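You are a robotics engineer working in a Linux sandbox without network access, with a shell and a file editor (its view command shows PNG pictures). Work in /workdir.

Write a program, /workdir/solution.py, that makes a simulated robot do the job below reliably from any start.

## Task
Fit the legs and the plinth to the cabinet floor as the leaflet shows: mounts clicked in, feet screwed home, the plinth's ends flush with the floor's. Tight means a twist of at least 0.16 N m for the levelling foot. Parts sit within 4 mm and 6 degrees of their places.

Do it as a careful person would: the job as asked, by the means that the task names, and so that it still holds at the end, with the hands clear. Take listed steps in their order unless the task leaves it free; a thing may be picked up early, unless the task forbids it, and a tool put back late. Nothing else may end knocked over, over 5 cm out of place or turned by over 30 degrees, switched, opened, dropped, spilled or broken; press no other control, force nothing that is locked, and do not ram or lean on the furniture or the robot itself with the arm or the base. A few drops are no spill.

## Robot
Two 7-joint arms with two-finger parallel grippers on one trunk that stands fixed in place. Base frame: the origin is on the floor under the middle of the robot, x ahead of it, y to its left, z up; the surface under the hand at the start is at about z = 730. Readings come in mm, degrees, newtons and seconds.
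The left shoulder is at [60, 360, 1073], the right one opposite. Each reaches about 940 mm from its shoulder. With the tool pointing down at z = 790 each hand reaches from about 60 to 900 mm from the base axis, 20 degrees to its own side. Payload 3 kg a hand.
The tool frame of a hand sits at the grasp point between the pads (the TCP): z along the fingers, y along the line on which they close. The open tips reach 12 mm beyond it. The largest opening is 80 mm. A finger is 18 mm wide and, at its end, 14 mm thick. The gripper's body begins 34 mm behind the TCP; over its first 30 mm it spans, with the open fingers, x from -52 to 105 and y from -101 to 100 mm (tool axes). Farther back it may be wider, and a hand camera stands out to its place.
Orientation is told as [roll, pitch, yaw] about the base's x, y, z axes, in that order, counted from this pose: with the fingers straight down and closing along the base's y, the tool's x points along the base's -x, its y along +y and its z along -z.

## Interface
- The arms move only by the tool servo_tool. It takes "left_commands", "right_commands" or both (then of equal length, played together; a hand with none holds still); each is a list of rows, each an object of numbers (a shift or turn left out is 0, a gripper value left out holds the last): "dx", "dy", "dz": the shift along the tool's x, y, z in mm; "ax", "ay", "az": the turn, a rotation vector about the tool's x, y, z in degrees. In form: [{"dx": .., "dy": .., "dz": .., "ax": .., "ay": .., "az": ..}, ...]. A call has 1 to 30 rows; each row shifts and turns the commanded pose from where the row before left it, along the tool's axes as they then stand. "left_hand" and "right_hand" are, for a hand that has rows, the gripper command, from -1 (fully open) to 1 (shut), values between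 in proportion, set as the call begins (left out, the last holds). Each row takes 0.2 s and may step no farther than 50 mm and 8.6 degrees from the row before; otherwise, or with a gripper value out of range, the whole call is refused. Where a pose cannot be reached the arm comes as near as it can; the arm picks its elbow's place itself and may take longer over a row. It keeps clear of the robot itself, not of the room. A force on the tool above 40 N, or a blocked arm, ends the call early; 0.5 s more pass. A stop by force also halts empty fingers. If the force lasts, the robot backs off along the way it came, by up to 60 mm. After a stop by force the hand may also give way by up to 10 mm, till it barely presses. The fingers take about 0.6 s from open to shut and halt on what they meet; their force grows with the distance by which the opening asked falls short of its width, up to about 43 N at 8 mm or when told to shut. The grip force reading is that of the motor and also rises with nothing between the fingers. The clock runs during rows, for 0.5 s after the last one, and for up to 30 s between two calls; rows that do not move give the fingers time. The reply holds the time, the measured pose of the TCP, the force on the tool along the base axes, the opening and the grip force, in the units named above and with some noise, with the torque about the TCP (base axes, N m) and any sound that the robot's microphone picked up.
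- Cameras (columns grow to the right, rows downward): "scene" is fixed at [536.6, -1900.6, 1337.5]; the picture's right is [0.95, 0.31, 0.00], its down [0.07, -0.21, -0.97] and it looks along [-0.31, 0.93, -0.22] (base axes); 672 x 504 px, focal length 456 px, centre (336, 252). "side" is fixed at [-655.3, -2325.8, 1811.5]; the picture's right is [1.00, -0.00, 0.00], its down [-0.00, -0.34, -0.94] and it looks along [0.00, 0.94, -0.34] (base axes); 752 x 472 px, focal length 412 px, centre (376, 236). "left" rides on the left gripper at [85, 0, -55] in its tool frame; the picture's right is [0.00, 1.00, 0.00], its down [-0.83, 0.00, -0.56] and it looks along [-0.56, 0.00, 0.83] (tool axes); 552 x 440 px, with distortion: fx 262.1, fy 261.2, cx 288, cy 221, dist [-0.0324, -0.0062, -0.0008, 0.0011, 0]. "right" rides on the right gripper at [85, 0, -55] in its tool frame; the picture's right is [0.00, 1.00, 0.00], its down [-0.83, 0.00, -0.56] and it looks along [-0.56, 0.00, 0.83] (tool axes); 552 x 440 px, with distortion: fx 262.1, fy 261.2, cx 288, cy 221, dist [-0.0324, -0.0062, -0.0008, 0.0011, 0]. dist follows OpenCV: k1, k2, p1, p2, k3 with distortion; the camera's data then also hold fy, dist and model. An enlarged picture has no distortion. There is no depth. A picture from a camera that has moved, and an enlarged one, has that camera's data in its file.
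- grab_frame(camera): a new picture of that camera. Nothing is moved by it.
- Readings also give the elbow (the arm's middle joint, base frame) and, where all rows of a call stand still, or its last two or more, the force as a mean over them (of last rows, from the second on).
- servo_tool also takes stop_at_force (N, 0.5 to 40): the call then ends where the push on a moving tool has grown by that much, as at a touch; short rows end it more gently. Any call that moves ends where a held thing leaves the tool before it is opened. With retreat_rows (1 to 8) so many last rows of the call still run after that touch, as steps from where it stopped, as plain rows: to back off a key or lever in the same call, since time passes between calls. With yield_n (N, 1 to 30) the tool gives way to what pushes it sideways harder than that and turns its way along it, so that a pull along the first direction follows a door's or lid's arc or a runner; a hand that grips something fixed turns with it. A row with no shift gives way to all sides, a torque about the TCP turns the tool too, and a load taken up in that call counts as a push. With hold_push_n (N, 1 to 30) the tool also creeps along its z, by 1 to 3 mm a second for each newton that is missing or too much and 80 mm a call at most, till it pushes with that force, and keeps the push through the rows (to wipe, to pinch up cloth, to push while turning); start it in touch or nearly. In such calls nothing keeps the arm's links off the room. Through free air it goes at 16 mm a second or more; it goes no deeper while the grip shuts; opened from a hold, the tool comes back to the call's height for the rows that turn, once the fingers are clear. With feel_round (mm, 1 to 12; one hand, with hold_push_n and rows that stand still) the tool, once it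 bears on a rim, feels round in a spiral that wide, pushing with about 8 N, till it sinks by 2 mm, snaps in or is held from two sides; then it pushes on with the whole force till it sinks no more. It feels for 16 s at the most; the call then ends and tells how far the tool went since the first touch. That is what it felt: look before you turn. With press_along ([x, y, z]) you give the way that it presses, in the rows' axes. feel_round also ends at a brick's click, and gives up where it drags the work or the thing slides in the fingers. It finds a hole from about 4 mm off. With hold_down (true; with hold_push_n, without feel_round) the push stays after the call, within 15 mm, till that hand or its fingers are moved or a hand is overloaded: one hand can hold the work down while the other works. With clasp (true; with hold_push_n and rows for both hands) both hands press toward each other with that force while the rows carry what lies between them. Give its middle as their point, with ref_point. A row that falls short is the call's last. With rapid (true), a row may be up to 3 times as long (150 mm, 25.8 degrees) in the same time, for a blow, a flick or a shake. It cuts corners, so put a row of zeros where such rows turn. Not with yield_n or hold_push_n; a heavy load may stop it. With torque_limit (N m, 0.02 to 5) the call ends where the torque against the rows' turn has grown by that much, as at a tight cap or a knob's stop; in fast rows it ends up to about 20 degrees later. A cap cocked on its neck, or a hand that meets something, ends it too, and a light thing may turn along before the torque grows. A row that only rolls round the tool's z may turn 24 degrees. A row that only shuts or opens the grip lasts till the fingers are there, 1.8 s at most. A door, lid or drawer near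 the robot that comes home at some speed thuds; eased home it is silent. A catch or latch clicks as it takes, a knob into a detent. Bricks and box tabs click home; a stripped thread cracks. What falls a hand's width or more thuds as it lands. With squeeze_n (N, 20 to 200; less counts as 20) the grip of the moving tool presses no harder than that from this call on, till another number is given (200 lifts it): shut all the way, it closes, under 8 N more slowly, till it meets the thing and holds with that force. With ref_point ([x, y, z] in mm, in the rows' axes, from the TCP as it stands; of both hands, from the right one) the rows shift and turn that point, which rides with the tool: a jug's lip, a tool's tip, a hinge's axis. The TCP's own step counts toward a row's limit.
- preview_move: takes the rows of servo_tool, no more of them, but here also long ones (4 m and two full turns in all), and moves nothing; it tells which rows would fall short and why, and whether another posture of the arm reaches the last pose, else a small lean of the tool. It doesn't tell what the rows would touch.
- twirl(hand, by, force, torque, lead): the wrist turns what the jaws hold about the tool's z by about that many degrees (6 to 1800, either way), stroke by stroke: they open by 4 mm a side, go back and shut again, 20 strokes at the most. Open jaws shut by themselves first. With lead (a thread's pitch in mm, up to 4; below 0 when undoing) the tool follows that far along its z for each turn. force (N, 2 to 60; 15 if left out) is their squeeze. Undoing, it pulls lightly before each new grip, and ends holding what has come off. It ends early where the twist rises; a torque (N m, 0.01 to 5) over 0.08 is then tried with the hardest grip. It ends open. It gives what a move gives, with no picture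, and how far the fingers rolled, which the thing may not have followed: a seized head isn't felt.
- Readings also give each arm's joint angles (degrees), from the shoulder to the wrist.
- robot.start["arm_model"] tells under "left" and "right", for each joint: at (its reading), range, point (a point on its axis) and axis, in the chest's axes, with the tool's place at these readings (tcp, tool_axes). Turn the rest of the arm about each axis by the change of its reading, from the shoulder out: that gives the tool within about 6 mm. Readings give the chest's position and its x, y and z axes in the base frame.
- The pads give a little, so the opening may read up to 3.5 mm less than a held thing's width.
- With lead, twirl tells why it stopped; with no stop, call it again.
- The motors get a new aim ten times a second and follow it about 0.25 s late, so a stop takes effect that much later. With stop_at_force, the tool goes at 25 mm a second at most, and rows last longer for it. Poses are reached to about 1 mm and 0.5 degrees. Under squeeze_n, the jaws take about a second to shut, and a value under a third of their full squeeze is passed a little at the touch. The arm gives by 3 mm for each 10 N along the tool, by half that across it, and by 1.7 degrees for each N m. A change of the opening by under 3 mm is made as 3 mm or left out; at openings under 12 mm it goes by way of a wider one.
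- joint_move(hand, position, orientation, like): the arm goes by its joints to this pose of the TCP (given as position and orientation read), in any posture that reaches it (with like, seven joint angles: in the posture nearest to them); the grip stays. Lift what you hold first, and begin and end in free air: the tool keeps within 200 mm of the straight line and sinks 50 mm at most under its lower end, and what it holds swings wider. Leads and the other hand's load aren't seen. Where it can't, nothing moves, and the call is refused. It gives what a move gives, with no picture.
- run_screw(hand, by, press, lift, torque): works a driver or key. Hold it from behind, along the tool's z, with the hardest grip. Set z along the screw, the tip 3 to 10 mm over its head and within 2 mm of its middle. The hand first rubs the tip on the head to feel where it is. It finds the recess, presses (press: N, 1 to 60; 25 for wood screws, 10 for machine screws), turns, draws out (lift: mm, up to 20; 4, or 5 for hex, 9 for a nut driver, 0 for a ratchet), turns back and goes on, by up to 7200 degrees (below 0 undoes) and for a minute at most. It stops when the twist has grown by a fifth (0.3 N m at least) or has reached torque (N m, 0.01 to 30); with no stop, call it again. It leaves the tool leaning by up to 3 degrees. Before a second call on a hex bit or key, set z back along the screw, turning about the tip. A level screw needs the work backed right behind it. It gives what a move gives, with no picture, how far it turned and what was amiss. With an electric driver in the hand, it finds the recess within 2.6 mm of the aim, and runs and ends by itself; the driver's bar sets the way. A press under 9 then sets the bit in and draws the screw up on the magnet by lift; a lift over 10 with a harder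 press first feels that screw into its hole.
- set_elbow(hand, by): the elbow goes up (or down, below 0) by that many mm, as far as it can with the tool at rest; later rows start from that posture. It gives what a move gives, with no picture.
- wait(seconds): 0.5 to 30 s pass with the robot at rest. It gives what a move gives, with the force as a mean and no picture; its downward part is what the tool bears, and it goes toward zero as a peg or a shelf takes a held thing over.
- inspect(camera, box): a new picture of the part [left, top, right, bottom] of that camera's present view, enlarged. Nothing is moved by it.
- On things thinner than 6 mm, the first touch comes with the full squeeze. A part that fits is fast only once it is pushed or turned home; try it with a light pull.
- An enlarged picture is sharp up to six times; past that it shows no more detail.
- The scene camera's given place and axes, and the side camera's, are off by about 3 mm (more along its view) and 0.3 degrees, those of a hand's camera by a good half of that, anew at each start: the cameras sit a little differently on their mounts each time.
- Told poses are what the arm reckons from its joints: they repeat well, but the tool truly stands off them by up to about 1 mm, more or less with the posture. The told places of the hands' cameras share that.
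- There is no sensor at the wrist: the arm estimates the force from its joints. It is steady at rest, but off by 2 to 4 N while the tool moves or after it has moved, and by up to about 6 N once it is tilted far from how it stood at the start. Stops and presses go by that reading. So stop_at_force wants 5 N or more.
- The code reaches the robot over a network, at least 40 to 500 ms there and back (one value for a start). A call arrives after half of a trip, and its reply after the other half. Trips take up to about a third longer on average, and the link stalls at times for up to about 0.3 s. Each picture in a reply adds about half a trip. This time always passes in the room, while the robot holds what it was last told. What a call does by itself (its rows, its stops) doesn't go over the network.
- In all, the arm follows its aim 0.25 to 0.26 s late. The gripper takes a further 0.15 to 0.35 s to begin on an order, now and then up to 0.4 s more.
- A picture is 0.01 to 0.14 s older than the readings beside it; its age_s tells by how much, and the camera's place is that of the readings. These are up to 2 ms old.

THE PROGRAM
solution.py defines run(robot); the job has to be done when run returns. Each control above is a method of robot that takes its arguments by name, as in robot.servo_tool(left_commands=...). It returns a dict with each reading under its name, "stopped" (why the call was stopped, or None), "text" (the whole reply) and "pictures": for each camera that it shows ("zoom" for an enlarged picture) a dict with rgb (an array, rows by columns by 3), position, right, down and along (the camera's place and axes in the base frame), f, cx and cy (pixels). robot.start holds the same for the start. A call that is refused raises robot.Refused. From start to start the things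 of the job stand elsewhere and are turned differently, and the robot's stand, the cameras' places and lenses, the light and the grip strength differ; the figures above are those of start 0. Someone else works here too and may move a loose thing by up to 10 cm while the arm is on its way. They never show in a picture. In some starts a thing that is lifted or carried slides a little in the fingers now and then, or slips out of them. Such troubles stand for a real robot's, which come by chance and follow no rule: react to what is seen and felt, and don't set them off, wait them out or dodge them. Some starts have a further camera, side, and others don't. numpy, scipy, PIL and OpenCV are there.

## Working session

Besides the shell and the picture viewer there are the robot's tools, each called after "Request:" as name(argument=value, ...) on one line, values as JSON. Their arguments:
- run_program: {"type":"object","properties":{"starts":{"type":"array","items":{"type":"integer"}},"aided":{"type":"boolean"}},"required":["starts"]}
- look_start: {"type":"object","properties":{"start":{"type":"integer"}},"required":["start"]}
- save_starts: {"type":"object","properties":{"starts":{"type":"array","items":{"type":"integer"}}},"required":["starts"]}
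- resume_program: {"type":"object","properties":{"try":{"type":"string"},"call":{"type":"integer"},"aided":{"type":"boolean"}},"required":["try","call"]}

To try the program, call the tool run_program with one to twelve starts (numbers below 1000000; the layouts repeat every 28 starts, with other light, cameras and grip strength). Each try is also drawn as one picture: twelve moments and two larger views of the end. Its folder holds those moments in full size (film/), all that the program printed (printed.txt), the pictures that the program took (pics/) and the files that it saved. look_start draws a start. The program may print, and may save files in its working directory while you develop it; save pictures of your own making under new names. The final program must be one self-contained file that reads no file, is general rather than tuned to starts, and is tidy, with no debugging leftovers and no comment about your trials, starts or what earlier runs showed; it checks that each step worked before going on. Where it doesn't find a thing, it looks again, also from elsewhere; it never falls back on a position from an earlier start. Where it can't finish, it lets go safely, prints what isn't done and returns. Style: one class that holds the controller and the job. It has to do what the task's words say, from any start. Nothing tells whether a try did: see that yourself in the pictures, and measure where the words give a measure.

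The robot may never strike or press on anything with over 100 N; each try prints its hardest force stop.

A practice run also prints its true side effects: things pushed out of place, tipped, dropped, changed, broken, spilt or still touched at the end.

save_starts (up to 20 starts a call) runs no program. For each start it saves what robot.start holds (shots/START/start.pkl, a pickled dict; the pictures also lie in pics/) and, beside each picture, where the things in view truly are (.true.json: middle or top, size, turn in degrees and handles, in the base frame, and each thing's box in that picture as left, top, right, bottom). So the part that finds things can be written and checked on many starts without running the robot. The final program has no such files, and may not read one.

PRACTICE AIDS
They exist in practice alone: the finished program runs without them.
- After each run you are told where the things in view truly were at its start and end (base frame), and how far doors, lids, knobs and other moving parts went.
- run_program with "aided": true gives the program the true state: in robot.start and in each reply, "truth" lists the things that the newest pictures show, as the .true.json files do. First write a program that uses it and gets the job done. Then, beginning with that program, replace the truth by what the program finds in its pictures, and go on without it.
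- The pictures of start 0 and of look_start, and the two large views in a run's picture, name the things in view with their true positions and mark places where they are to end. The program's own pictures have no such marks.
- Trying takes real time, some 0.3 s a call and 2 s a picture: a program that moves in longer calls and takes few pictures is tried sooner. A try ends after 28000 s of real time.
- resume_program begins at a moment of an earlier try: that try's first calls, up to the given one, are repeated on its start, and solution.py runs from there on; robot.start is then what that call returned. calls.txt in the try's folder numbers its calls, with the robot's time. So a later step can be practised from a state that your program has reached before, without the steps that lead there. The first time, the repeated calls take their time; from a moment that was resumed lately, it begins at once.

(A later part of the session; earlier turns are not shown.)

```bash
cd /workdir && sed -n 1,480p dev/p5_ctrl.py
```

```text
# ---------------------------------------------------------------- the job

CRUISE = TABLE + 220
PARKED = {hand: tool_pose([330, 560 * SIDE[hand], 1120], -80 * SIDE[hand]) for hand in HANDS}
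SURVEY = [(480, 450, 70, False), (480, 150, 70, False), (725, 150, 100, True), (725, 450, 100, True)]

# How each part is fitted: what it goes on, how high over that its home is and in which yaws, how far above home it
# meets the rim and how far below the rim it counts as in, the push that it needs and how far the tool may slant.
FITS = {
    "mount": Record(on="floor", height=0, yaws=(90, 270), rim=10.6, bite=3.5, push=30, slant=16),
    "clip": Record(on="mount", height=PLATE, yaws=(180,), rim=21, bite=3.5, push=30, slant=16),
    "leg": Record(on="mount", height=PLATE, yaws=range(0, 360, 90), rim=21, bite=5, push=8, slant=16),
    "foot": Record(on="leg", height=LEG_LENGTH, yaws=range(0, 360, 15), rim=13, bite=1.7, push=6, slant=1),
}
# How many degrees each part may be turned in the fingers, about the tool's axes.
PLAY = {"mount": (1.5, 5, 2), "clip": (0.05, 5, 0.05), "leg": (0.5, 5, 6), "foot": (0.5, 5, 0.01)}
FOOT_TWIST, FOOT_PITCH = 0.25, 3
STIFFNESS = 2.4  # N for each mm that the arm's aim lies under a tool that bears on something
SPREAD = 0.11  # mm that the tool gives away from the shoulder for each N that it presses down with


class Fitter:
    """Drives the two arms and does the job. A step that goes wrong raises RuntimeError and is tried afresh."""

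    def __init__(self, robot):
        self.robot = robot
        self.reading = robot.start
        chest = np.array(robot.start["chest position"], float)
        self.shoulder = {hand: chest + robot.start["arm_model"][hand]["point"][0] for hand in HANDS}
        self.wide = {hand: make_view(robot.start["pictures"][hand]) for hand in HANDS}
        self.aim = {hand: self.tool(hand) for hand in HANDS}
        self.hand = "left"
        self.floor = self.plinth = self.stand = self.held = None
        self.fixtures, self.loose, self.doubts, self.setbacks, self.sounds = [], [], [], [], ""
        self.fitted = [{} for _ in SEATS]
        self.sweeps, self.vantage, self.empty, self.upset = 0, None, [], True

    # ------------------------------------------------------------ moving the working hand

    def command(self, name, **arguments):
        """Calls a control, listens and returns why it was stopped. After a pop, any mount may have come loose."""
        self.reading = getattr(self.robot, name)(**arguments)
        sounds = str(self.reading.get("heard", ""))
        self.sounds += sounds
        for stack in self.fitted:
            if "pop" in sounds and "mount" in stack:
                stack["mount"].fast = False
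        dbg_reply(self, name, arguments)  #DBG
        return self.reading["stopped"]

    def tool(self, hand=None):
        hand = hand or self.hand
        angles = Rotation.from_euler("xyz", self.reading[hand + "_orientation"], degrees=True)
        return pose(angles.as_matrix() @ DOWN, self.reading[hand + "_position"])

    def gap(self, hand=None):
        return self.reading[(hand or self.hand) + "_finger_gap"]

    def force(self):
        return np.array(self.reading[self.hand + "_ft_force"])

    def wrist_midway(self, hand, point):
        """The tool's yaw at a point when the wrist is midway between its stops."""
        return heading(point - self.shoulder[hand]) - 45 * SIDE[hand]

    def wrist_yaw(self, hand, tool):
        """The tool's yaw, counted the way round that the wrist can turn, and the angle left to the wrist's stops."""
        midway = self.wrist_midway(hand, tool[:3, 3])
        off = wrapped(yaw_and_tilt(tool)[0] - midway)
        return midway + off, 164 - abs(off)

    def path(self, goals, step=45.0, turn_step=7.5):
        """The poses on straight lines from the present aim through the goals."""
        poses = [self.aim[self.hand]]
        for goal in goals:
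            start = poses[-1]
            (yaw0, _), (yaw1, _) = self.wrist_yaw(self.hand, start), self.wrist_yaw(self.hand, goal)
            tilt0, tilt1 = yaw_and_tilt(start)[1], yaw_and_tilt(goal)[1]
            swing = wrapped(yaw1 - yaw0) if abs(wrapped(yaw1 - yaw0)) < 8 else yaw1 - yaw0
            count = int(max(distance(start, goal) / step, np.hypot(swing, np.linalg.norm(tilt1 - tilt0)) / turn_step)) + 1
            poses += [tool_pose(start[:3, 3] + share * (goal - start)[:3, 3], yaw0 + share * swing,
                                tilt0 + share * (tilt1 - tilt0)) for share in np.arange(1, count + 1) / count]
        return poses

    def rows(self, poses):
        """The steps from pose to pose. They are taken to a tenth only, so each makes up for the rounding of the last."""
        rows, at = [], poses[0]
        for goal in poses[1:]:
            step = inverse(at) @ goal
            values = np.round(np.r_[step[:3, 3], turn_between(np.eye(4), step)], 1)
            rows.append(dict(zip(ROW_KEYS, values.tolist())))
            at = at @ pose(turn(values[3:], 1), values[:3])
        return {self.hand + "_commands": rows}

    def servo(self, poses, opening=None, touching=False, **options):
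        """Plays the poses and keeps track of the arm's aim, which rows count from; it is never told."""
        if opening is not None:
            options[self.hand + "_hand"] = float(np.clip(1 - opening / 40, -1, 1))
        stopped = self.command("servo_tool", **self.rows(poses), **options)
        tool = self.tool()
        aim = min(poses, key=lambda each: distance(each, tool)) if stopped else poses[-1]
        miss, twist = (tool - aim)[:3, 3], turn_between(aim, tool)
        if stopped or "hold_push_n" in options:
            sunk = self.force()[2] / STIFFNESS if self.force()[2] > 5 else 0
            aim = shifted(aim, miss * (np.abs(miss) > [4, 4, 0]) - sunk * Z)
        elif not touching:
            rotation = turn(twist, 1 if np.linalg.norm(twist) > 0.9 else 0.2) @ aim[:3, :3]
            aim = pose(rotation, aim[:3, 3] + miss * np.where(np.abs(miss) > 1.2, 1, 0.25))
        self.aim[self.hand] = aim
        return stopped

    def move(self, *goals, step=45.0, opening=None):
        """Goes through the poses in straight lines, and once more to the last if it has missed that."""
        for route in (goals, goals[-1:]):
            poses = self.path(route, step)
            for first in range(0, len(poses) - 1, 30):
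                stopped = self.servo(poses[first:first + 31], opening)
                if stopped or np.linalg.norm(self.force()) > 20:
                    self.setbacks.append(goals[-1])
                    raise RuntimeError(f"the hand met something: {stopped}")
            if distance(self.tool(), goals[-1]) < 2.5 and angle(self.tool(), goals[-1]) < 2:
                return
        if distance(self.tool(), goals[-1]) > 8 or angle(self.tool(), goals[-1]) > 5:
            self.setbacks.append(goals[-1])
            raise RuntimeError("the arm fell short")

    def rise(self, by, **options):
        self.move(shifted(self.aim[self.hand], by * Z), **options)

    def lower(self, goal, step=2.0):
        """Goes down till it touches; returns how far above the goal that is."""
        step = max(step, distance(self.aim[self.hand], goal) / 29)
        self.servo(self.path([goal], step), touching=True, stop_at_force=8)
        return self.tool()[2, 3] - goal[2, 3]

    def bear_down(self, force):
        """Loads the tool. The joints give outward under a load, so the aim goes inward as it sinks."""
        touch = self.aim[self.hand]
        inward = unit((self.shoulder[self.hand] - touch[:3, 3]) * [1, 1, 0])
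        loaded = shifted(touch, min(force, 22) * (SPREAD * inward - Z / STIFFNESS))
        self.servo(self.path([loaded, loaded], 1.2), touching=True)

    def press(self, force, rows=8, beyond=0.0):
        """Pushes straight down with a force; aiming some mm beyond that gives more than can be asked for."""
        aim = self.aim[self.hand]
        self.servo([aim] * (rows + 1), hold_push_n=force, press_along=(-aim[2, :3]).tolist())
        if beyond:
            self.servo(self.path([shifted(self.aim[self.hand], -beyond * Z)] * 4, 1), touching=True)

    def ease(self):
        """Takes the load off the tool."""
        self.servo(self.path([pose(self.aim[self.hand][:3, :3], self.tool()[:3, 3])], 5), touching=True)

    def set_fingers(self, opening):
        self.servo([self.aim[self.hand]] * 7, opening, touching=True)

    def hover(self, goal, within):
        """Comes straight down to a pose. A sideways step ends up to half a mm off, so it tries till one ends right."""
        for attempt in range(30):
            self.move(shifted(goal, turn(Z, 137 * attempt) @ [2.5, 0, 4]), shifted(goal, 4 * Z), goal, step=3)
            if apart(goal[:3, 3], self.tool()[:3, 3]) < within + 0.005 * attempt:
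                break
        dbg(f"  hover {attempt} miss {np.round((goal - self.tool())[:3, 3], 2)} {np.round(turn_between(self.tool(), goal), 2)}")  #DBG

    def route(self, goal):
        """The corners of a free way up, over everything and on to above a pose; None if there is none."""
        hand, start = self.hand, self.aim[self.hand]
        if distance(start, goal) < 25 and angle(start, goal) < 20:
            return []
        room, held = self.floor and self.room(), self.held if self.held and self.held.hand == hand else None
        for height, depth in ((CRUISE, None), (CRUISE, 470), (CRUISE + 110, None), (CRUISE + 110, 470)):
            route = [shifted(end, max(height - end[2, 3], 0) * Z) for end in (start, goal)]
            if depth:
                route[1:1] = [tool_pose([depth, *end[1:3, 3]], yaw_and_tilt(end)[0]) for end in route]
            poses = self.path(route, 30)[len(self.path(route[:1], 30)):]
            if room and any(self.crowding(room, hand, tool, 80, held) > MARGINS[8] for tool in poses):
                dbg("  route crowded")  #DBG
                continue
            text = self.robot.preview_move(**self.rows(self.path(route + [goal], 150, 25)[:31]))["text"]
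            if "short" not in text:
                return route
            dbg(f"  route {ps(goal)} {text[:300]}")  #DBG
        self.setbacks.append(goal)
        return None

    def go_over(self, goal, opening=None):
        """Takes the hand over everything and slowly down to a pose. False if there is no way."""
        route = self.route(goal)
        if route:
            self.move(*route, opening=opening)
        if route is not None and not (route and distance(route[-1], goal) < 0.1):
            self.move(goal, step=14, opening=opening)
        return route is not None

    def work_with(self, hand):
        """Parks the other hand and makes this one the working one. False if the other can't get out of the way."""
        self.hand = OTHER[hand]
        parked = distance(self.aim[self.hand], PARKED[self.hand]) < 30 or self.go_over(PARKED[self.hand], 80)
        self.hand = hand if parked else self.hand
        return parked

    def travel(self, hand, goal, opening=None):
        if not (self.work_with(hand) and self.go_over(goal, opening)):
            raise RuntimeError("no free way for the hand")

    # ------------------------------------------------------------ looking

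    def look(self, target=None, span=None, hand=None):
        """A picture by a hand's camera: the whole, or enlarged to that span round a target."""
        hand = hand or self.hand
        if target is None:
            view = make_view(self.robot.grab_frame(camera=hand)["pictures"][hand])
        else:
            wide = self.wide[hand]
            wide.pose = self.tool(hand) @ CAMERA
            depth = max(apply(inverse(wide.pose), target)[2], 40)
            size = np.clip(span * wide.lens[1, 1] / depth / wide.size[1], 1 / 6, 1) * wide.size
            corner = np.clip(project(wide, target)[0] - size / 2, 0, wide.size - size)
            box = [int(round(value)) for value in (*corner, *(corner + size))]
            view = make_view(self.robot.inspect(camera=hand, box=box)["pictures"]["zoom"])
        view.blockers = [(box_body(np.vstack([finger_boxes(self.gap(each)), PALM_BOXES[:1]])), self.tool(each))
                         for each in sorted({hand, self.hand})]
        return view

    def sweep(self, vantage=None):
        """Pictures of the whole table by both hands, from a given vantage or from a new one."""
        if vantage is None:
            vantage, self.sweeps = self.sweeps, self.sweeps + 1
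        shift = (turn(Z, 137 * vantage) @ X * [35, 55, 0] - 12 * X) * (vantage > 0)
        views = []
        for hand in sorted(HANDS, key=lambda hand: hand != self.hand):
            for x, y, slope, facing_back in SURVEY:
                self.travel(hand, viewpoint([x, y * SIDE[hand], TABLE] + shift, 450, slope, 0, facing_back), 80)
                views.append(self.look())
        return views

    def survey(self):
        """Finds all things on the table. Parts that have strayed show against the pictures of the first survey."""
        views = self.sweep(self.vantage)
        if not self.floor:
            self.find_fixtures(views)
            self.vantage = self.sweeps - 1
        before, self.loose = self.loose, []
        if self.empty:
            self.mark_news(views)
            self.loose = [thing for thing in before if thing.studied and shows_as_new(views, thing)]
        unsure = self.find_loose(views, before)
        while self.empty and self.missing() and self.find_stray(views):
            pass
        self.confirm(unsure)
        if self.missing():
            self.confirm(self.find_loose(self.sweep(), before))
        self.empty = self.empty or [emptied(view, self.loose) for view in views]
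        dbg_things(self)  #DBG
        for thing in self.loose[:]:
            self.adopt(thing)

    def missing(self):
        """How many parts of each kind aren't accounted for."""
        kinds = [thing.kind for thing in self.loose + self.assembly()]
        return {kind: count - kinds.count(kind) for kind, count in NEEDED.items() if count > kinds.count(kind)}

    def find_loose(self, views, before):
        """Notes the missing parts that plainly lie on the table, a board or the floor, and returns the unsure finds."""
        bare = zone(middle(self.floor), -75, 75, -135, 135)
        for thing in self.assembly():
            bare &= ~footprint(corners(thing), 8)
        grounds = [(self.workplace() & ~footprint(corners(self.floor), 18), TABLE + 1, None), (bare, FLOOR_TOP, None)]
        for board in self.fixtures[1:]:
            under = footprint(corners(board))
            grounds += [(under, TABLE + 7, 1), (under, corners(board)[:, 2].max(), None)]
        covers, unsure = placed([self.plinth, self.fixtures[0]] + self.assembly() + self.loose), []
        for thing in find_parts(views, self.missing(), grounds, covers, self.doubts):
            same = [old for old in before if old.kind == thing.kind and abs(lean(old.pose) - lean(thing.pose)) < 15
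                    and apart(middle(old), middle(thing)) < 6]
            plain = same or thing.score > (0.22 if self.empty else 0.17) and lean(thing.pose) < 45
            if not plain or any(apart(spot, middle(thing)) < 25 for _, spot in self.doubts):
                unsure.append(thing)
            elif self.lacks(thing):
                self.loose.append((same + [thing])[0])
        return unsure

    def lacks(self, thing, clear=17):
        """Whether a part of this kind is missing and no known part is nearer to this one than that."""
        return thing.kind in self.missing() and all(
            np.linalg.norm(middle(thing) - middle(other)) > clear for other in self.loose + self.assembly())

    def confirm(self, things):
        """Studies the likeliest of these finds for as long as parts are missing."""
        things = (thing for thing in things if self.lacks(thing, 30))
        for thing in islice(things, sum(self.missing().values()) + 2):
            if self.study(thing) and self.lacks(thing):
                self.loose.append(thing)

    def mark_news(self, views):
        """Marks what the views show as new, apart from the parts that are accounted for."""
        for view in views:
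            news = novelty(view, min(self.empty, key=lambda empty: distance(empty.pose, view.pose)))
            screened = silhouette(view, placed([self.plinth, self.fixtures[0]]), 2)
            view.news = np.where(screened, news.clip(0), news) * clear_pixels(view, placed(self.loose + self.assembly()))

    def find_stray(self, views):
        """Looks for one missing part, however it lies, where the pictures show something new. True if it is found."""
        self.mark_news(views)
        things = [stray(views, kind, spot) for spot in new_spots(views, self.workplace(460)) for kind in self.missing()]
        dbg(f"strays {[(t.kind, round(t.score), np.round(middle(t)).tolist(), round(lean(t.pose))) for t in things]}")  #DBG
        dbg_stray(self, views, things)  #DBG
        for thing in sorted(things, key=lambda thing: -thing.score)[:3]:
            if thing.score > 150 and self.study(thing) and self.lacks(thing):
                self.loose.append(thing)
                return True
        return False

    def study(self, thing):
        """Fits a part's pose, whatever it is, in close pictures from two sides, or four. False if they don't show it."""
        spot, room, options, best = middle(thing), self.room(extra=[thing]), [], (None, 0)
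        points = spot + 14 * np.array(list(product((-1, 1), repeat=3)))
        blockers = placed(other for other in [self.plinth, self.fixtures[0]] + self.loose + self.assembly() if other is not thing)
        ground = height_maps(middle(self.floor), [(JIG, self.floor.pose), *placed([self.floor])])[0]
        for hand, slope, bearing in product(HANDS, (45, 60, 75, 90), range(0, 360, 30)):
            tool = viewpoint(spot, 270, slope, bearing + 11 * len(self.doubts))
            if self.strain(hand, tool) < np.inf and self.crowding(room, hand, tool, 80) == 0:
                covered = blocked(Record(pose=tool @ CAMERA, blockers=blockers), points).mean()
                options.append(Record(hand=hand, tool=tool, ray=(tool @ CAMERA)[:3, 2], cost=10 * covered))
        for _ in range(2):
            views = list(islice(self.close_views(options, spot, blockers + placed([self.floor])), 2))
            if len(views) == 2:
                best = max(best, free_fit(views, thing.kind, spot, ground), key=lambda fit: fit[1])
                for view in views: dbg_fit(view, "study", thing.kind, best[0] if best[1] else thing.pose, best[1], thing.pose)  #DBG
            if not 0.4 < best[1] < 0.7:
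                break
            spot = apply(best[0], SHAPES[thing.kind].middle) if best[1] > 0.52 else spot
        if best[1] < 0.52:
            self.doubts.append((thing.kind, middle(thing)))
            return False
        thing.pose, thing.studied, thing.pegs_known = uprighted(thing.kind, best[0]), True, False
        return True

    def close_views(self, options, spot, blockers):
        """Pictures of a spot from the cheapest of these viewpoints, each from another side."""
        for _ in range(4 * bool(options)):
            best = min(options, key=lambda option: option.cost + self.strain(option.hand, option.tool)
                       + 2 * (option.hand != self.hand) + 0.005 * angle(option.tool, self.tool()))
            if self.work_with(best.hand) and self.go_over(best.tool, 80):
                for option in options:
                    option.cost += 20 * max(option.ray @ best.ray - 0.75, 0)
                view = self.look(spot, 130)
                view.blockers += blockers
                yield view

    def adopt(self, thing):
        """Takes a clip or foot that has fallen onto its seat for fitted. It may have caught there and mustn't be pulled."""
        for seat in {"clip": FRONT, "foot": range(len(SEATS))}.get(thing.kind, ()):
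            stack, home = self.fitted[seat], self.homes(thing.kind, seat)[0]
            on_seat = apart(home[:3, 3], thing.pose[:3, 3]) < 7 and abs(home[2, 3] + 12 - thing.pose[2, 3]) < 18
            right_way = lean(thing.pose) < 12 and (thing.kind == "foot" or angle(home, thing.pose) < 20)
            plan = on_seat and right_way and list(stack)[-1:] == [FITS[thing.kind].on] and self.plan(thing, [], 16)
            if plan:
                thing.grip, thing.hand, thing.width = inverse(plan.tool) @ thing.pose, plan.hand, plan.width
                thing.pose, thing.stack, stack[thing.kind] = home, stack, thing
                thing.fast, thing.seen, thing.tries = thing.kind == "clip", False, 0
                self.loose = [other for other in self.loose if other is not thing]

    def workplace(self, front=380):
        """The cells of the table round the floor; its edge lies a little farther to the front."""
        return zone(middle(self.floor), -front, 385, -560, 560) & ~footprint(corners(self.fixtures[0]), 10)

    def find_fixtures(self, views):
        """Finds the floor, the leaflet, the plinth and the boards that hold parts."""
        layer = edge_layers(views, [])
        floor = find_fixture(layer, views, "floor", zone((0, 0), 350, 900, -450, 450), FLOOR_TOP - 8)
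        leaflet = floor and find_fixture(layer, views, "leaflet", zone(middle(floor), 150, 400, -600, 600), TABLE + 2)
        area = floor and zone(middle(floor), -300, 300, -300, 300) & ~footprint(corners(floor), 20)
        stand = leaflet and find_fixture(layer, views, "stand", area, TABLE)
        if not stand:
            raise RuntimeError("the floor, the leaflet or the plinth wasn't seen")
        area = zone(middle(floor), -380, 385, -560, 560) & ~footprint(corners(leaflet), 10) & ~footprint(corners(floor), 30)
        boards = [find_fixture(layer, views, kind, area, TABLE) for kind in ("mount board", "leg board")]
        self.floor, self.stand = floor, stand.pose
        self.plinth = Record(kind="plinth", pose=stand.pose, in_clips=False, seen=False)
        self.fixtures = [leaflet] + [board for board in boards if board]
        for thing, height in zip([floor, *self.fixtures[1:]], (FLOOR_TOP, TABLE, TABLE)):
            thing.pose[2, 3] = height

    def examine(self, thing):
        """Fits a loose part's pose in an enlarged picture, trying all the ways that it may lie."""
        kind, view, upright = thing.kind, self.look(middle(thing), 115), lean(thing.pose) < 5
        view.blockers += placed([other for other in self.standing() if other is not thing and other.kind != "leaflet"])
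        spins = range(-45, 45, 15) if kind == "leg" else (0,)
        starts = [turned(thing.pose @ pose(turn(Z, spin)), turn(Z, yaw), SHAPES[kind].middle)
                  for spin in spins for yaw in (0, 5, -5, 10, -10)]
        at, score = best_fit([view], kind, starts, [0.5, 0.5, 10, 4, 4, 1.5] if upright else [8, 8, 10, 4, 4, 2])
        dbg_fit(view, "examine", kind, at, score, thing.pose)  #DBG
        if score < SURE[kind]:
            level = corners(thing)[:, 2].min()
            starts = [resting(kind, turn(Z, yaw) @ rotation, middle(thing), level)
                      for rotation, period, step, _ in RESTS[kind] for yaw in np.arange(0, period, step)]
            other = best_fit([view], kind, starts, [6, 6, 12, 7, 7, 1.5], tries=24)
            dbg_fit(view, "examine-all", kind, *other, thing.pose)  #DBG
            if other[1] > score + 0.08:
                (at, score), thing.pegs_known = other, False
        if score < SEEN[kind]:
            self.doubts.append((kind, middle(thing)))
            self.setbacks.append(self.tool())
            self.loose = [other for other in self.loose if other is not thing]
            raise RuntimeError(f"a {kind} isn't where it was")
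        thing.pose = uprighted(kind, at)
        self.settle(thing, view)

    def settle(self, thing, view):
        """Takes the camera's error of depth out of a part's pose: it rests on the table or a board, or in a hole."""
        ground = height_maps(middle(self.floor), placed([self.floor] + self.fixtures[1:]))[0][cells(middle(thing))][0]
        levels = np.array([TABLE] if ground == TABLE else [TABLE + 7 * (lean(thing.pose) < 5), ground])
        misses = levels - corners(thing)[:, 2].min()
        miss, ray = misses[np.abs(misses).argmin()], middle(thing) - view.pose[:3, 3]
        if abs(miss) < 4.5:
            thing.pose = shifted(thing.pose, miss * ray / ray[2])

    def see_held(self, view=None):
        """Fits the held part's pose in the hand; it may have slid or turned."""
        held, tool = self.held, self.tool()
        view = view or self.look(apply(tool @ held.grip, SHAPES[held.kind].middle), 125)
        spins = (0, 15, -15, 30, -30, 45) if held.kind == "leg" else (0,)
        skews = [0 * X] if held.firm else [0 * X, X, -X, Z, -Z]
        starts = [tool @ pose(turn(Y, swing) @ turn(skew, SKEW)) @ held.grip @ pose(turn(Z, spin))
                  for swing in (0, 4, -4, 9, -9, 16, -16, 25, -25) for spin in spins for skew in skews]
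        slack = [*(PLAY[held.kind] if held.firm else (6, 6, 6)), 4, 1.5, 4]
        at, score = best_fit([view], held.kind, starts, slack, tool[:3, :3], 0.88, 12)
        dbg_fit(view, "held", held.kind, at, score, starts[0])  #DBG
        if score < SEEN[held.kind]:
            raise RuntimeError(f"the {held.kind} isn't in the hand as it should be")
        held.grip = inverse(tool) @ at

    def see_pegs(self):
        """Shows the held mount, side on, to the parked hand's camera, to tell which way its pegs run."""
        held, other = self.held, OTHER[self.hand]
        eye = PARKED[other] @ CAMERA
        ahead = unit(eye[:3, 2] * [1, 1, 0])
        for away in (450, 400, 500):
            spot = eye[:3, 3] + away * ahead - 200 * Z
            tools = [pose(turn(np.cross(ahead, Z), -20) @ turn(Z, heading(ahead) + spin), spot) @ inverse(held.grip)
                     for spin in range(0, 360, 90)]
            self.travel(self.hand, min(tools, key=lambda tool: self.strain(self.hand, tool) + 0.01 * angle(tool, self.tool())))
            self.check_grip()
            view, expected = self.look(spot, 100, other), self.tool() @ held.grip
            starts = [expected @ pose(turn(Z, spin)) for spin in (0, 90)]
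            at, score = best_fit([view], "mount", starts, [3, 3, 3, 5, 5, 5], enough=0.75)
            at = at if angle(at, expected) < 45 else at @ pose(turn(Z, -90))
            along, across = (edge_score([view], PEGS, at @ pose(turn(Z, spin))) for spin in (0, 90))
            dbg_fit(view, f"pegs {along:.2f} {across:.2f}", "mount", at @ pose(turn(Z, 90 * (across > along))), score, expected)  #DBG
            if abs(along - across) > 0.25 and max(along, across) > 0.45:
                held.grip, held.pegs_known = held.grip @ pose(turn(Z, 90 * (across > along))), True
                return
        raise RuntimeError("the mount's pegs weren't seen")

    # ------------------------------------------------------------ planning

    def assembly(self):
        return [thing for seat in self.fitted for thing in seat.values()]

    def standing(self):
        things = [self.floor, self.plinth] + self.fixtures + self.loose + self.assembly()
        return [thing for thing in things if thing is not self.held]

    def room(self, without=(), extra=()):
        things = [thing for thing in self.standing() if not any(thing is other for other in without)]
        return height_maps(middle(self.floor), placed(things + list(extra)) + [(JIG, self.floor.pose), (RAILS, self.stand)])

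    def crowding(self, room, hand, tool, gap, held=None):
        points = [arm_points(tool, self.shoulder[hand]) - 2 * Z, apply(tool, finger_points(min(gap, 80)))]
        if held:
            points.append(apply(tool @ held.grip, SHAPES[held.kind].skin))
        return crowding(room, np.vstack(points))

    def strain(self, hand, tool):
        """The cost of a pose for the arm: endless out of reach, and raised where things went wrong before."""
        stretch = np.linalg.norm(wrist_centre(tool, self.shoulder[hand]) - self.shoulder[hand])
        spare = self.wrist_yaw(hand, tool)[1] if 255 < stretch < 716 else 0
```

```bash
cd /workdir && sed -n 480,760p dev/p5_ctrl.py
```

```text
        spare = self.wrist_yaw(hand, tool)[1] if 255 < stretch < 716 else 0
        if spare < 10:
            return np.inf
        setbacks = sum(apart(tool[:3, 3], other[:3, 3]) < 40 and angle(tool, other) < 25 for other in self.setbacks)
        across_chest = max(300 - tool[0, 3] - SIDE[hand] * tool[1, 3], 0)
        return (max(stretch - 680, 0) / 25 + max(330 - stretch, 0) / 50 + max(90 - spare, 0) / 100 + across_chest / 50
                + 0.02 * (180 - lean(tool)) + 1.5 * setbacks)

    def placing(self, room, hand, grip, width, targets, like=None):
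        """The cost and the best of the target poses for a part that the hand holds with this grip."""
        tools = np.array(targets) @ inverse(grip)
        above = np.flatnonzero(headroom(tools) > 3)
        tools, targets = tools[above], [targets[index] for index in above]
        costs = [self.strain(hand, tool) + (0 if like is None else 0.03 * angle(like, tool) + 0.02 * distance(like, tool))
                 for tool in tools]
        best = np.inf, None
        for index in np.argsort(costs):
            if costs[index] >= best[0]:
                break
            cost = costs[index] + self.crowding(room, hand, tools[index], width + 10)
            best = min(best, (cost, targets[index]), key=lambda option: option[0])
        return best

    def holds(self, room, hand, grasp):
        """The poses near a grasp at which the hand has room to come down, with their costs and the opening for that."""
        for x, z in grasp.spots:
            tool = grasp.tool @ pose(position=(-x, 0, -z))
            if self.strain(hand, tool) == np.inf or self.crowding(room, hand, tool, grasp.width + 8) == np.inf:
                continue
            way = [shifted(tool, out * grasp.back) for out in ((0, 20, 40, 60) if grasp.back[2] < 0.998 else (0,))]
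            cost, opening = min((extra + max(self.crowding(room, hand, each, opening) for each in way), opening)
                                for opening, extra in ((grasp.width + 14, 0), (grasp.width + 8, 3)))
            yield cost + 0.02 * (x * x + z * z), tool, opening

    def plan(self, thing, targets, most_slant, like=None, room=None):
        """The best way to grip a part so that it can be put in one of the target poses, or None."""
        room, options = room or self.room([thing]), []
        moves = np.array(targets or [thing.pose]) @ inverse(thing.pose)
        usable = [grasp for grasp in grasps(thing, most_slant) if headroom(moves @ grasp.tool).max() > -6]
        for grasp, hand in product(usable, HANDS):
            strain = self.strain(hand, grasp.tool @ pose(position=-10 * Z))
            if strain == np.inf and most_slant is None:
                strain = 2 + self.strain(hand, shifted(grasp.tool, 14 * unit(self.shoulder[hand] - grasp.tool[:3, 3])))
            cost = grasp.cost + strain + 0.3 * (hand != self.hand) + (0 if like is None else 0.03 * angle(like, grasp.tool))
            options.append((cost, hand, grasp))
        best, least, since = None, np.inf, 0
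        for cost, hand, grasp in sorted(options, key=lambda option: option[0]):
            if cost >= least or since > 30:
                break
            for extra, tool, opening in self.holds(room, hand, grasp):
                if cost + extra < least and grips_cleanly(thing, tool, grasp):
                    extra += self.placing(room, hand, inverse(tool) @ thing.pose, grasp.width, targets)[0] if targets else 0
                    since += best is not None
                    if cost + extra < least:
                        least, best = cost + extra, Record(**{**vars(grasp), "cost": cost + extra, "tool": tool},
                                                           thing=thing, hand=hand, opening=opening)
        return best

    def free_spots(self, thing, hands):
        """Places on the open table, in easy reach of these hands, to set a part down."""
        free = ndimage.distance_transform_edt(self.room([thing])[0] <= TABLE) * CELL
        near = {hand: np.hypot(GRID_X[:, None] - at[0], GRID_Y - at[1]) for hand, at in self.shoulder.items()}
        easy = {hand: (away > 350) & (away < 740) for hand, away in near.items()}
        usable = zone(middle(self.floor), -325, 100, -510, 510) & (free > 45) & np.any([easy[hand] for hand in hands], 0)
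        worth = (np.minimum(free, 85) + 12 * (easy["left"] & easy["right"]) + 0.01 * GRID_X[:, None]
                 - 0.02 * np.abs(GRID_Y - middle(thing)[1])) * usable
        spots = []
        while len(spots) < 6 and worth.max() > 0:
            row, column = np.unravel_index(worth.argmax(), worth.shape)
            spots.append(np.array([GRID_X[row], GRID_Y[column]]))
            worth[np.hypot(GRID_X[:, None] - spots[-1][0], GRID_Y - spots[-1][1]) < 70] = 0
        return spots

    def homes(self, kind, seat):
        """The poses in which a part sits right on a seat."""
        fit, stack = FITS[kind], self.fitted[seat]
        if fit.on == "floor":
            base = apply(self.floor.pose, (*SEATS[seat], 0))
        else:
            base = (stack[fit.on].pose if fit.on in stack else self.homes(fit.on, seat)[0])[:3, 3]
        return [pose(self.floor.pose[:3, :3] @ turn(Z, yaw), base + fit.height * Z) for yaw in fit.yaws]

    # ------------------------------------------------------------ handling parts

    def check_grip(self):
        if not max(self.held.width - 10, 4.5) < self.gap() < self.held.width + 4:
            raise RuntimeError(f"the {self.held.kind} isn't between the fingers")

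    def pick(self, plan, targets, most_slant):
        """Looks at a part from close by and takes it up. False if the look leaves no way to take it."""
        thing = plan.thing
        for _ in range(3):
            dbg_plan(plan)  #DBG
            self.travel(plan.hand, shifted(plan.tool, 65 * plan.back), 80)
            self.examine(thing)
            before, plan = plan, self.plan(thing, targets, most_slant, like=plan.tool)
            if not plan:
                return False
            if plan.hand == before.hand and angle(plan.tool, before.tool) < 25:
                break
        self.take(plan)
        return True

    def grip(self, plan):
        """Comes down round a thing and shuts the fingers on it."""
        thing = plan.thing
        self.travel(plan.hand, shifted(plan.tool, 65 * plan.back), plan.opening)
        above = max(corners(thing)[:, 2].max() - plan.tool[2, 3] + 22, 30)
        self.move(shifted(plan.tool, above * plan.back), step=10)
        if not any(self.lower(plan.tool, step=5) < 1.5 for _ in range(2)):
            self.setbacks.append(plan.tool)
            raise RuntimeError(f"the fingers met something on the way to a {thing.kind}")
        self.set_fingers(0)
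        self.held, thing.grip = thing, inverse(plan.tool) @ thing.pose
        thing.width, thing.hand, thing.firm = plan.width, plan.hand, plan.firm
        self.check_grip()

    def take(self, plan):
        """Grips a loose thing and lifts it."""
        self.loose = [other for other in self.loose if other is not plan.thing]
        plan.thing.stack, plan.thing.studied = None, False
        self.grip(plan)
        self.rise(40, step=10)
        self.check_grip()

    def bring(self, targets, height, aside=0.0):
        """Carries the held part over the best of its target poses, which it returns.

        To clear the camera's view it stays aside by that much, or higher up where the arm doesn't reach so far.
        """
        held, room = self.held, self.room()
        like = self.tool() if min(apart(self.tool()[:3, 3], target[:3, 3]) for target in targets) < 70 else None
        target = self.placing(room, self.hand, held.grip, held.width, targets, like)[1]
        if target is None:
            raise RuntimeError(f"the hand has no room to put the {held.kind} in place")
        tool = target @ inverse(held.grip)
        stops = [shifted(tool, (height + 1.3 * (aside - away)) * Z - away * unit(tool[:3, 0] * [1, 1, 0]))
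                 for away in (aside, aside / 2, 0)]
        self.travel(self.hand, next((stop for stop in stops if self.strain(self.hand, stop) < np.inf), stops[-1]))
        self.check_grip()
        return target

    def release(self):
        """Opens the fingers and lifts them off."""
        self.ease()
        self.set_fingers(self.held.width + 10)
        self.held = None
        self.rise(65, step=15)

    def set_down(self, targets):
        """Sets the held part down on the table."""
        held = self.held
        self.bring(targets, 50)
        self.see_held()
        goal = self.bring(targets, 40) @ inverse(held.grip)
        self.move(shifted(goal, 8 * Z), step=10)
        self.lower(shifted(goal, -6 * Z))
        held.pose, held.moves = self.tool() @ held.grip, held.moves + 1
        self.loose.append(held)
        self.release()
        self.examine(held)

    def table_poses(self, thing, hands, rotations):
        return [resting(thing.kind, turn(Z, yaw) @ rotation, spot, TABLE)
                for spot in self.free_spots(thing, hands) for rotation in rotations for yaw in range(0, 360, 30)]

    def fetch(self, thing, hands=HANDS):
        """Sets a part down in the clear, in reach of these hands and as upright as one move allows."""
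        for rotations in straightenings(thing) if self.plan(thing, [], None) else []:
            targets = self.table_poses(thing, hands, rotations)
            plan = targets and self.plan(thing, targets, None)
            if plan:
                if self.pick(plan, targets, None):
                    self.set_down(targets)
                return True
        return False

    def plan_shove(self, thing):
        """The best straight move with shut fingers that takes a part toward the open and into reach, or None."""
        room, whole, workplace = self.room([thing]), self.room(), self.workplace()
        clutter, options = ndimage.uniform_filter(room[0], 55), []
        for bearing in range(0, 360, 30):
            way = turn(Z, bearing) @ X
            length = free_run(room, thing, way)
            end = middle(thing) + length * way
            if length >= 15 and workplace[cells(end + 30 * way)]:
                far = min(apart(end, shoulder) for shoulder in self.shoulder.values())
                outcome = clutter[cells(end)][0] / 3 + max(far - 740, 0) / 5 - length / 20
                options += [(outcome + cost + self.strain(hand, tool), hand, tool, run)
                            for cost, tool, run in shoves(thing, way, length) for hand in HANDS]
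        for cost, hand, tool, run in sorted(options, key=lambda option: option[0]):
            if max(cost, self.strain(hand, shifted(tool, run))) < np.inf and all(
                    self.crowding(room if share or run[2] else whole, hand, shifted(tool, share * run), 0) < np.inf
                    for share in np.linspace(0, 1, 9)):
                return Record(hand=hand, tool=tool, end=shifted(tool, run))
        return None

    def shove(self, thing):
        """Pushes a part toward the open. False if there is no way to."""
        plan = self.plan_shove(thing)
        if plan:
            dbg(f"shove {thing.kind} {plan.hand} {ps(plan.tool)} -> {np.round(plan.end[:3, 3])}")  #DBG
            self.setbacks.append(plan.tool)
            self.travel(plan.hand, shifted(plan.tool, 65 * Z), 0)
            if any(self.lower(plan.tool, step=5) < 3 for _ in range(2)):
                self.servo(self.path([plan.end], 3.5), touching=True, stop_at_force=14)
            self.loose, self.upset = [other for other in self.loose if other is not thing], True
        return bool(plan)

    def make_way(self, things, hands=HANDS):
        """Fetches one of these parts, or else a neighbour that is in the hand's way, or else pushes one free."""
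        neighbours = [other for other in self.loose if other.moves < 2
                      and any(0 < apart(middle(other), middle(thing)) < 130 for thing in things)]
        options = [(thing, hands) for thing in things] + [(thing, HANDS) for thing in things * (hands != HANDS) + neighbours]
        if any(self.fetch(*option) for option in sorted(options, key=lambda option: option[0].moves // 3)):
            return
        unstudied = [thing for thing in things if not thing.studied]
        if unstudied and not self.study(unstudied[0]):
            raise RuntimeError(f"a {unstudied[0].kind} isn't where it was")
        if not unstudied and not any(self.shove(thing) for thing in things):
            self.doubts += [(thing.kind, middle(thing)) for thing in things]
            for thing in things:
                thing.studied = False
            raise RuntimeError("no part that is needed can be gripped")

    def recover(self):
        """Gets the hand clear and empty. A part that may have caught in its seat stays there; others are put down."""
        self.hand = self.held.hand if self.held else self.hand
        held, self.held = self.held if self.gap() > 4 else None, None
        self.aim[self.hand] = shifted(self.tool(), -max(self.force()[2], 0) / STIFFNESS * Z)
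        self.ease()
        if held and held.stack is not None:
            held.stack[held.kind] = held
            self.lower(shifted(self.aim[self.hand], -10 * Z), 1)
        elif held:
            self.rise(max(CRUISE - self.tool()[2, 3], 0), step=20)
            held.pose = self.tool() @ held.grip
            if held is self.plinth:
                held.pose, held.in_clips, ends = self.stand, False, [held.taken]
            else:
                ends = [tool_pose([*spot, TABLE + 20], yaw_and_tilt(self.tool())[0]) for spot in self.free_spots(held, [self.hand])]
            for end in ends[:1]:
                self.travel(self.hand, shifted(end, 90 * Z))
                self.lower(shifted(end, -6 * Z))
        if held:
            self.ease()
            self.set_fingers(self.gap() + 12)
        self.rise(max(CRUISE - self.tool()[2, 3], 0), step=20)

    # ------------------------------------------------------------ fitting

    def support(self, seat):
        """The thing that takes the held part on this seat."""
        return self.fitted[seat].get(FITS[self.held.kind].on, self.floor)

    def see_support(self, view, seat, above):
        """Fits the pose of what takes the held part, which in this pose partly hides it; None if it isn't seen."""
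        under, stack = self.support(seat), self.fitted[seat]
        view.blockers += [(SHAPES[self.held.kind], above)]
        view.blockers += placed(thing for other in self.fitted if other is not stack for thing in other.values())
        view.blockers += [(SHAPES["clip"], shifted(self.homes("clip", seat)[0], -2 * Z))] * ("clip" in stack)
        slack = [0.05, 0.05, 0.3, 3, 3, 3] if under is self.floor else [0.3, 0.3, 0.5, 3, 3, 3]
        at, score = best_fit([view], "seated mount" if under.kind == "mount" else under.kind, [under.pose], slack)
        dbg_fit(view, "seat", "seated mount" if under.kind == "mount" else under.kind, at, score, under.pose)  #DBG
        return at if score > SURE[under.kind] - 0.08 else None

    def sight(self, seat):
        """Sees the held part and its seat in one picture, so that the camera's errors cancel; returns the home."""
        held, under = self.held, self.support(seat)
        for attempt in range(4):
            home = self.bring(self.homes(held.kind, seat), FITS[held.kind].rim + 35, 30 + 12 * (attempt // 2))
            rim = home[:3, 3] + (21 * Z if under.kind == "mount" else 0)
            part = apply(self.tool() @ held.grip, SHAPES[held.kind].middle * (held.kind != "leg"))
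            view, grip = self.look((rim + part) / 2, 125), held.grip
            self.see_held(view)
            at = self.see_support(view, seat, self.tool() @ held.grip)
            if at is not None and distance(grip, held.grip) < 6 and angle(grip, held.grip) < 7:
                return shifted(home, apply(at @ inverse(under.pose), rim) - rim)
        for thing in list(self.fitted[seat].values())[-1:]:
            thing.seen = False
        raise RuntimeError(f"the seat for a {held.kind} wasn't seen")
```

```bash
cd /workdir && sed -n 760,1028p dev/p5_ctrl.py
```

```text
        raise RuntimeError(f"the seat for a {held.kind} wasn't seen")

    def side_viewpoints(self, target, under):
        """Poses from which the idle hand sees a point from low down, across the working hand's line of sight."""
        other, room, options = OTHER[self.hand], self.room(), []
        sight = unit(self.tool()[:3, 0] * [1, 1, 0])
        blockers = placed(thing for thing in self.standing() if thing is not under and thing is not self.floor)
        blockers.append((box_body(PALM_BOXES), self.tool()))
        points = target + np.c_[np.tile(circle(18, sides=6), (2, 1)), np.repeat([-8, 8], 6)]
        for slope, bearing, away in product((10, 17, 25), range(0, 360, 15), (320, 390)):
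            tool, toward = viewpoint(target, away, slope, bearing), turn(Z, bearing) @ X
            aslant, inward = abs(toward @ sight), toward[1] * SIDE[self.hand]
            if aslant < 0.72 and inward > 0.2 and self.strain(other, tool) < np.inf:
                covered = blocked(Record(pose=tool @ CAMERA, blockers=blockers), points).mean()
                options.append((self.strain(other, tool) + 10 * covered + 3 * aslant + slope / 20 + away / 200 - inward, tool))
        options.sort(key=lambda option: option[0])
        return (tool for _, tool in options if self.crowding(room, other, tool, 80) == 0)

    def post_idle_hand(self, tool):
        """Takes the idle hand to a pose while the working hand stays where it is. False if there is no way."""
        hand, self.hand = self.hand, OTHER[self.hand]
        try:
            return self.go_over(tool, 80)
        finally:
            self.hand = hand

    def way_home(self, view, seat):
        """The held part's pose in a picture and the way from there to its home; None if either isn't seen."""
        held, tool = self.held, self.tool()
        starts = [tool @ pose(turn(Y, swing)) @ held.grip for swing in (0, 3, -3)]
        part, score = best_fit([view], held.kind, starts, [0.05, 5, 0.05, 2.5, 2.5, 2.5], tool[:3, :3])
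        dbg_fit(view, "line", held.kind, part, score, tool @ held.grip)  #DBG
        at = self.see_support(view, seat, part) if score > SURE[held.kind] - 0.12 else None
        if at is None:
            return None
        return part, (at @ inverse(self.support(seat).pose) @ self.homes(held.kind, seat)[0] - part)[:3, 3]

    def line_up(self, seat):
        """The way from the held part to the rim of its seat, as its own hand and, from the side, the idle one see it."""
        held, under = self.held, self.support(seat)
        rim = self.homes(held.kind, seat)[0][:3, 3] + (21 * Z if under.kind == "mount" else 0)
        own = self.look(rim, 110)
        self.see_held(own)
        front = self.way_home(own, seat)
        for tool in islice(self.side_viewpoints(rim, under), 0, 20, 4):
            view = self.post_idle_hand(tool) and self.look(rim, 75, OTHER[self.hand])
            side = view and self.way_home(view, seat)
            if side:
                break
            self.setbacks.append(tool)
        else:
            raise RuntimeError(f"the {held.kind} and its seat weren't seen from the side")
        rays = [unit(rim - each.pose[:3, 3]) for each in (own, view)]
        lines = [unit(np.cross(Z, ray)) for ray in rays]
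        lines.append(np.cross(rays[1], lines[1]))
        shares = [lines[0] @ (front or side)[1] * bool(front), lines[1] @ side[1], lines[2] @ side[1]]
        held.grip[:3, :3] = self.tool()[:3, :3].T @ side[0][:3, :3]
        way = np.linalg.solve(lines, shares) + FITS[held.kind].rim * Z
        dbg(f"way {np.round(way, 2).tolist()} {'' if front else 'NO FRONT'} lean {lean(side[0]):.1f}")  #DBG
        return way

    def gone_in(self):
        """Whether the held part, on which the hand bears, has sunk into its seat, even if it has slid in the fingers."""
        held, fit = self.held, FITS[self.held.kind]
        self.check_grip()
        dbg(f"enter {held.kind} {np.round((self.tool() @ held.grip - held.pose)[:3, 3], 2).tolist()} (rim {fit.rim}) {self.force()}")  #DBG
        for again in (False, True):
            if again:
                self.ease()
                self.see_held()
            if (self.tool() @ held.grip - held.pose)[2, 3] < fit.rim - fit.bite * (1 if again else 2):
                return True
        return False

    def approach(self, seat, aside=0 * X):
        """Takes the held part to just above its seat; its pose then stands for its home."""
        held = self.held
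        held.pose = shifted(self.sight(seat), aside)
        self.move(*(shifted(held.pose @ inverse(held.grip), (FITS[held.kind].rim + height) * Z) for height in (16, 5)), step=10)

    def insert(self, seat):
        """Gets the held mount, leg or foot into its seat. A foot that has caught its thread is never pulled off."""
        held, rim = self.held, FITS[self.held.kind].rim
        for attempt in range(8):
            if not attempt or held.kind == "mount":
                self.approach(seat, 0.3 * attempt * turn(Z, 137 * attempt) @ X)
            else:
                way = self.line_up(seat)
                if way[2] > -2:
                    self.lower(shifted(self.aim[self.hand], -10 * Z), 1)
                    return
                held.pose, held.stack = pose(held.pose[:3, :3], (self.tool() @ held.grip)[:3, 3] + way - rim * Z), None
            if attempt < 7:
                goal = held.pose @ inverse(held.grip)
                self.hover(shifted(goal, (rim + 5) * Z), 0.17 if held.kind == "leg" else 0.3)
                held.stack, self.sounds = self.fitted[seat] if held.kind == "foot" else None, ""
                any(self.lower(shifted(goal, -4 * Z), 1) < rim + 1.5 for _ in range(2))
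                if self.gone_in():
                    return
                self.rise(5)
        raise RuntimeError(f"the {held.kind} found no way in")

    def lever_off(self, side):
        """Frees a clip that has caught on its mount's rim, without a pull on the mount: it is rolled over one side."""
        clip, across = self.held, self.floor.pose[:3, 1]
        start = shifted(pose(self.aim[self.hand][:3, :3], self.tool()[:3, 3]), -3 * Z)
        pivot = apply(inverse(start), (start @ clip.grip)[:3, 3] + 15 * side * across)
        rolled = turned(start, turn(np.cross(Z, across), (9 + lean(start @ clip.grip)) * side), pivot)
        for goal in (start, rolled, shifted(rolled, 7 * Z), shifted(start, 9 * Z)):
            self.servo(self.path([goal], 1.5, 1), touching=True)

    def slip_on(self, seat):
        """Gets the held clip onto its mount. It catches wherever it first touches, so it is centred by sight before."""
        clip, fit, centres, misses = self.held, FITS["clip"], [], 0
        for _ in range(30):
            way = self.line_up(seat)
            off, self.sounds = np.abs(way[:2]).max(), ""
            if way[2] > -0.6:
                clip.stack = self.fitted[seat]
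                if off < 0.32 + 0.03 * misses or way[2] > fit.bite:
                    self.bear_down(fit.push)
                    self.press(fit.push, 12, 1.5)
                    if self.gone_in():
                        return
                self.lever_off(np.copysign(1, way @ self.floor.pose[:3, 1]))
                centres, misses = [], misses + 1
                continue
            centres.append((self.tool() @ clip.grip)[:3, 3] + way - fit.rim * Z)
            clip.pose, clip.stack = pose(clip.pose[:3, :3], np.mean(centres, 0)), None
            on_rim = shifted(clip.pose @ inverse(clip.grip), fit.rim * Z)
            if way[2] < -2.2 or off > 0.13 + 0.02 * len(centres) or angle(on_rim, self.tool()) > 1:
                self.hover(shifted(on_rim, 1.4 * Z), 0.2)
            else:
                self.servo(self.path([shifted(self.aim[self.hand], (way[2] - 1.5) * Z)], 0.3), touching=True)
            clip.stack = self.fitted[seat]
        raise RuntimeError("the clip found no way onto its mount")

    def centre_on_foot(self):
        """Lets go of the foot on its leg and stands the tool on its axis. Looks from opposite sides cancel the camera's errors."""
        foot, seen = self.held, []
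        disc = apply(self.tool() @ foot.grip, 8 * Z)
        self.set_fingers(66)
        for yaw in self.wrist_midway(self.hand, disc) + np.array([-90, 90]):
            self.move(tool_pose(disc, yaw), step=5)
            view, start = self.look(disc, 100), pose(position=disc - 8 * Z)
            at, score = best_fit([view], "foot", [start], [0.05, 0.05, 0.01, 3, 3, 3])
            dbg_fit(view, "centre", "foot", at, score, start)  #DBG
            if score < SEEN["foot"]:
                raise RuntimeError("a foot doesn't stand on its leg")
            seen.append(at[:2, 3])
        self.hover(tool_pose([*np.mean(seen, 0), disc[2]], yaw), 0.3)

    def screw_home(self):
        """Screws in the foot that stands between the fingers; True if it has come tight."""
        self.centre_on_foot()
        for _ in range(5):
            stopped = self.command("twirl", hand=self.hand, by=720, force=10, torque=FOOT_TWIST, lead=FOOT_PITCH)
            self.aim[self.hand] = self.tool()
            if stopped:
                return "torque" in stopped
        return False

    def drive(self, seat):
        """Pushes or screws the held part home, and with it the mount under it, and lets go."""
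        held, stack = self.held, self.fitted[seat]
        held.stack, stack[held.kind] = stack, held
        mount = stack["mount"]
        push = FITS[held.kind if mount.fast else "mount"].push
        if self.force()[2] < 10:
            self.bear_down(push)
        self.press(push, 10)
        if not mount.fast and "snap" not in self.sounds:
            self.press(push, 2, 3)
        dbg(f"pressed {np.round((self.tool() @ held.grip - held.pose)[:3, 3], 2)} {self.force()} {self.sounds}")  #DBG
        mount.fast = mount.fast or "snap" in self.sounds or held is not mount or held.tries > 0
        if not held.fast and held.kind == "foot":
            self.ease()
            held.fast = self.screw_home()
            dbg(f"screwed {np.round((self.tool() @ held.grip - held.pose)[:3, 3], 2)}")  #DBG
        held.tries += 1
        self.release()

    def secure(self, seat):
        """Looks whether the newest part on a seat sits right. One that is high or not fast is driven home again."""
        stack = self.fitted[seat]
        thing = list(stack.values())[-1]
        kind, tool = thing.kind, thing.pose @ inverse(thing.grip)
        if kind == "foot":
            near = thing.hand == self.hand and apart(tool[:3, 3], self.tool()[:3, 3]) < 10
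            tool = tool_pose(apply(thing.pose, 8 * Z), yaw_and_tilt(self.tool() if near else tool)[0])
        for height, slack in ((65, [1, 1, 2, 1, 1, 7]), (95, [4, 4, 4, 3, 3, 7])):
            self.travel(thing.hand, shifted(tool, height * Z), 80 if height > 65 else thing.width + 10)
            view = self.look(middle(thing), 115)
            view.blockers += placed(other for other in [self.floor] + self.assembly() if other is not thing)
            at, score = best_fit([view], kind, [shifted(thing.pose, dz * Z) for dz in (0, 7, 14, 21)], slack)
            dbg_fit(view, "fitted", kind, at, score, thing.pose)  #DBG
            if score > SURE[kind] - 0.1:
                break
        if score < SEEN[kind] or (kind == "mount" and apart(at[:3, 3], thing.pose[:3, 3]) > 5):
            del stack[kind]
            for other in list(stack.values())[-1:]:
                other.seen = False
            raise RuntimeError(f"a {kind} isn't in its seat")
        high = max(at[2, 3] - thing.pose[2, 3], 0)
        thing.seen = high < 2.5
        if high > FITS[kind].rim - 1 and kind != "clip" and stack.get(FITS[kind].on, thing).fast:
            thing.pose = at
            self.loose.append(stack.pop(kind))
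        elif not (thing.seen and all(part.fast for part in stack.values())):
            thing.fast, thing.seen, self.sounds = thing.fast and (thing.seen or kind in ("clip", "leg")), False, ""
            home, thing.pose = thing.pose, shifted(thing.pose, high * Z)
            try:
                self.grip(Record(thing=thing, hand=thing.hand, tool=shifted(tool, high * Z), back=Z, width=thing.width,
                                 opening=thing.width + 14, firm=True))
            finally:
                thing.pose = home
            if kind == "clip" and high > FITS[kind].rim - FITS[kind].bite:
                del stack[kind]
                self.slip_on(seat)
            self.drive(seat)

    def fit_part(self, kind):
        """One try to fit the next part of a kind, or to bring one to where it can be taken."""
        seats = [seat for seat in (FRONT if kind == "clip" else range(len(SEATS))) if kind not in self.fitted[seat]]
        homes, slant = self.homes(kind, seats[0]), FITS[kind].slant
        things = [thing for thing in self.loose if thing.kind == kind]
        if not things:
            raise RuntimeError(f"no {kind} was seen")
        fallen = [thing for thing in self.loose if (np.abs(middle(thing) - middle(self.floor)) < [105, 165, 150]).all()]
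        if any(thing.kind != kind for thing in fallen):
            return self.make_way(fallen)
        things = fallen or things

        def targets(thing):
            return homes + [home @ pose(turn(Z, 90)) for home in homes if kind == "mount" and not thing.pegs_known]

        plans = [plan for plan in (self.plan(thing, targets(thing), slant) for thing in things) if plan]
        if not plans:
            hands = tuple(hand for hand in HANDS if apart(self.shoulder[hand], homes[0][:3, 3]) < 785)
            return self.make_way(things, hands or HANDS)
        plan = min(plans, key=lambda plan: plan.cost)
        thing = plan.thing
        if not self.pick(plan, targets(thing), slant):
            return
        if kind == "mount" and not thing.pegs_known:
            self.see_pegs()
        room = self.room()
        costs = {seat: self.placing(room, self.hand, thing.grip, thing.width, self.homes(kind, seat))[0] for seat in seats}
        seat = min(seats, key=lambda seat: costs[seat] + (seat in FRONT))
        if costs[seat] == np.inf:
            return self.set_down(self.table_poses(thing, [self.hand], [np.eye(3)]))
        thing.fast, thing.seen, thing.tries = kind in ("clip", "leg"), False, 0
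        if kind == "clip":
            self.approach(seat)
            self.slip_on(seat)
        else:
            self.insert(seat)
        self.drive(seat)

    def bring_near(self):
        """Fetches one leg or foot that the hands couldn't take once the legs stand in the way. False if there is none."""
        later = [Record(kind=kind, pose=self.homes(kind, seat)[0]) for kind in ("leg", "foot") for seat in range(len(SEATS))]
        room = self.room(self.loose, later)
        plans = [(thing, self.plan(thing, [], FITS[thing.kind].slant, room=room)) for thing in self.loose if thing.moves < 2]
        awkward = [thing for thing, plan in plans if not plan or plan.cost > 3]
        dbg(f"awkward {[(t.kind, np.round(middle(t)).tolist(), p and round(p.cost, 1)) for t, p in plans if not p or p.cost > 2]}")  #DBG
        awkward.sort(key=lambda thing: (thing.kind != "leg", middle(thing)[0]))
        return any(self.fetch(thing) for thing in awkward)
```

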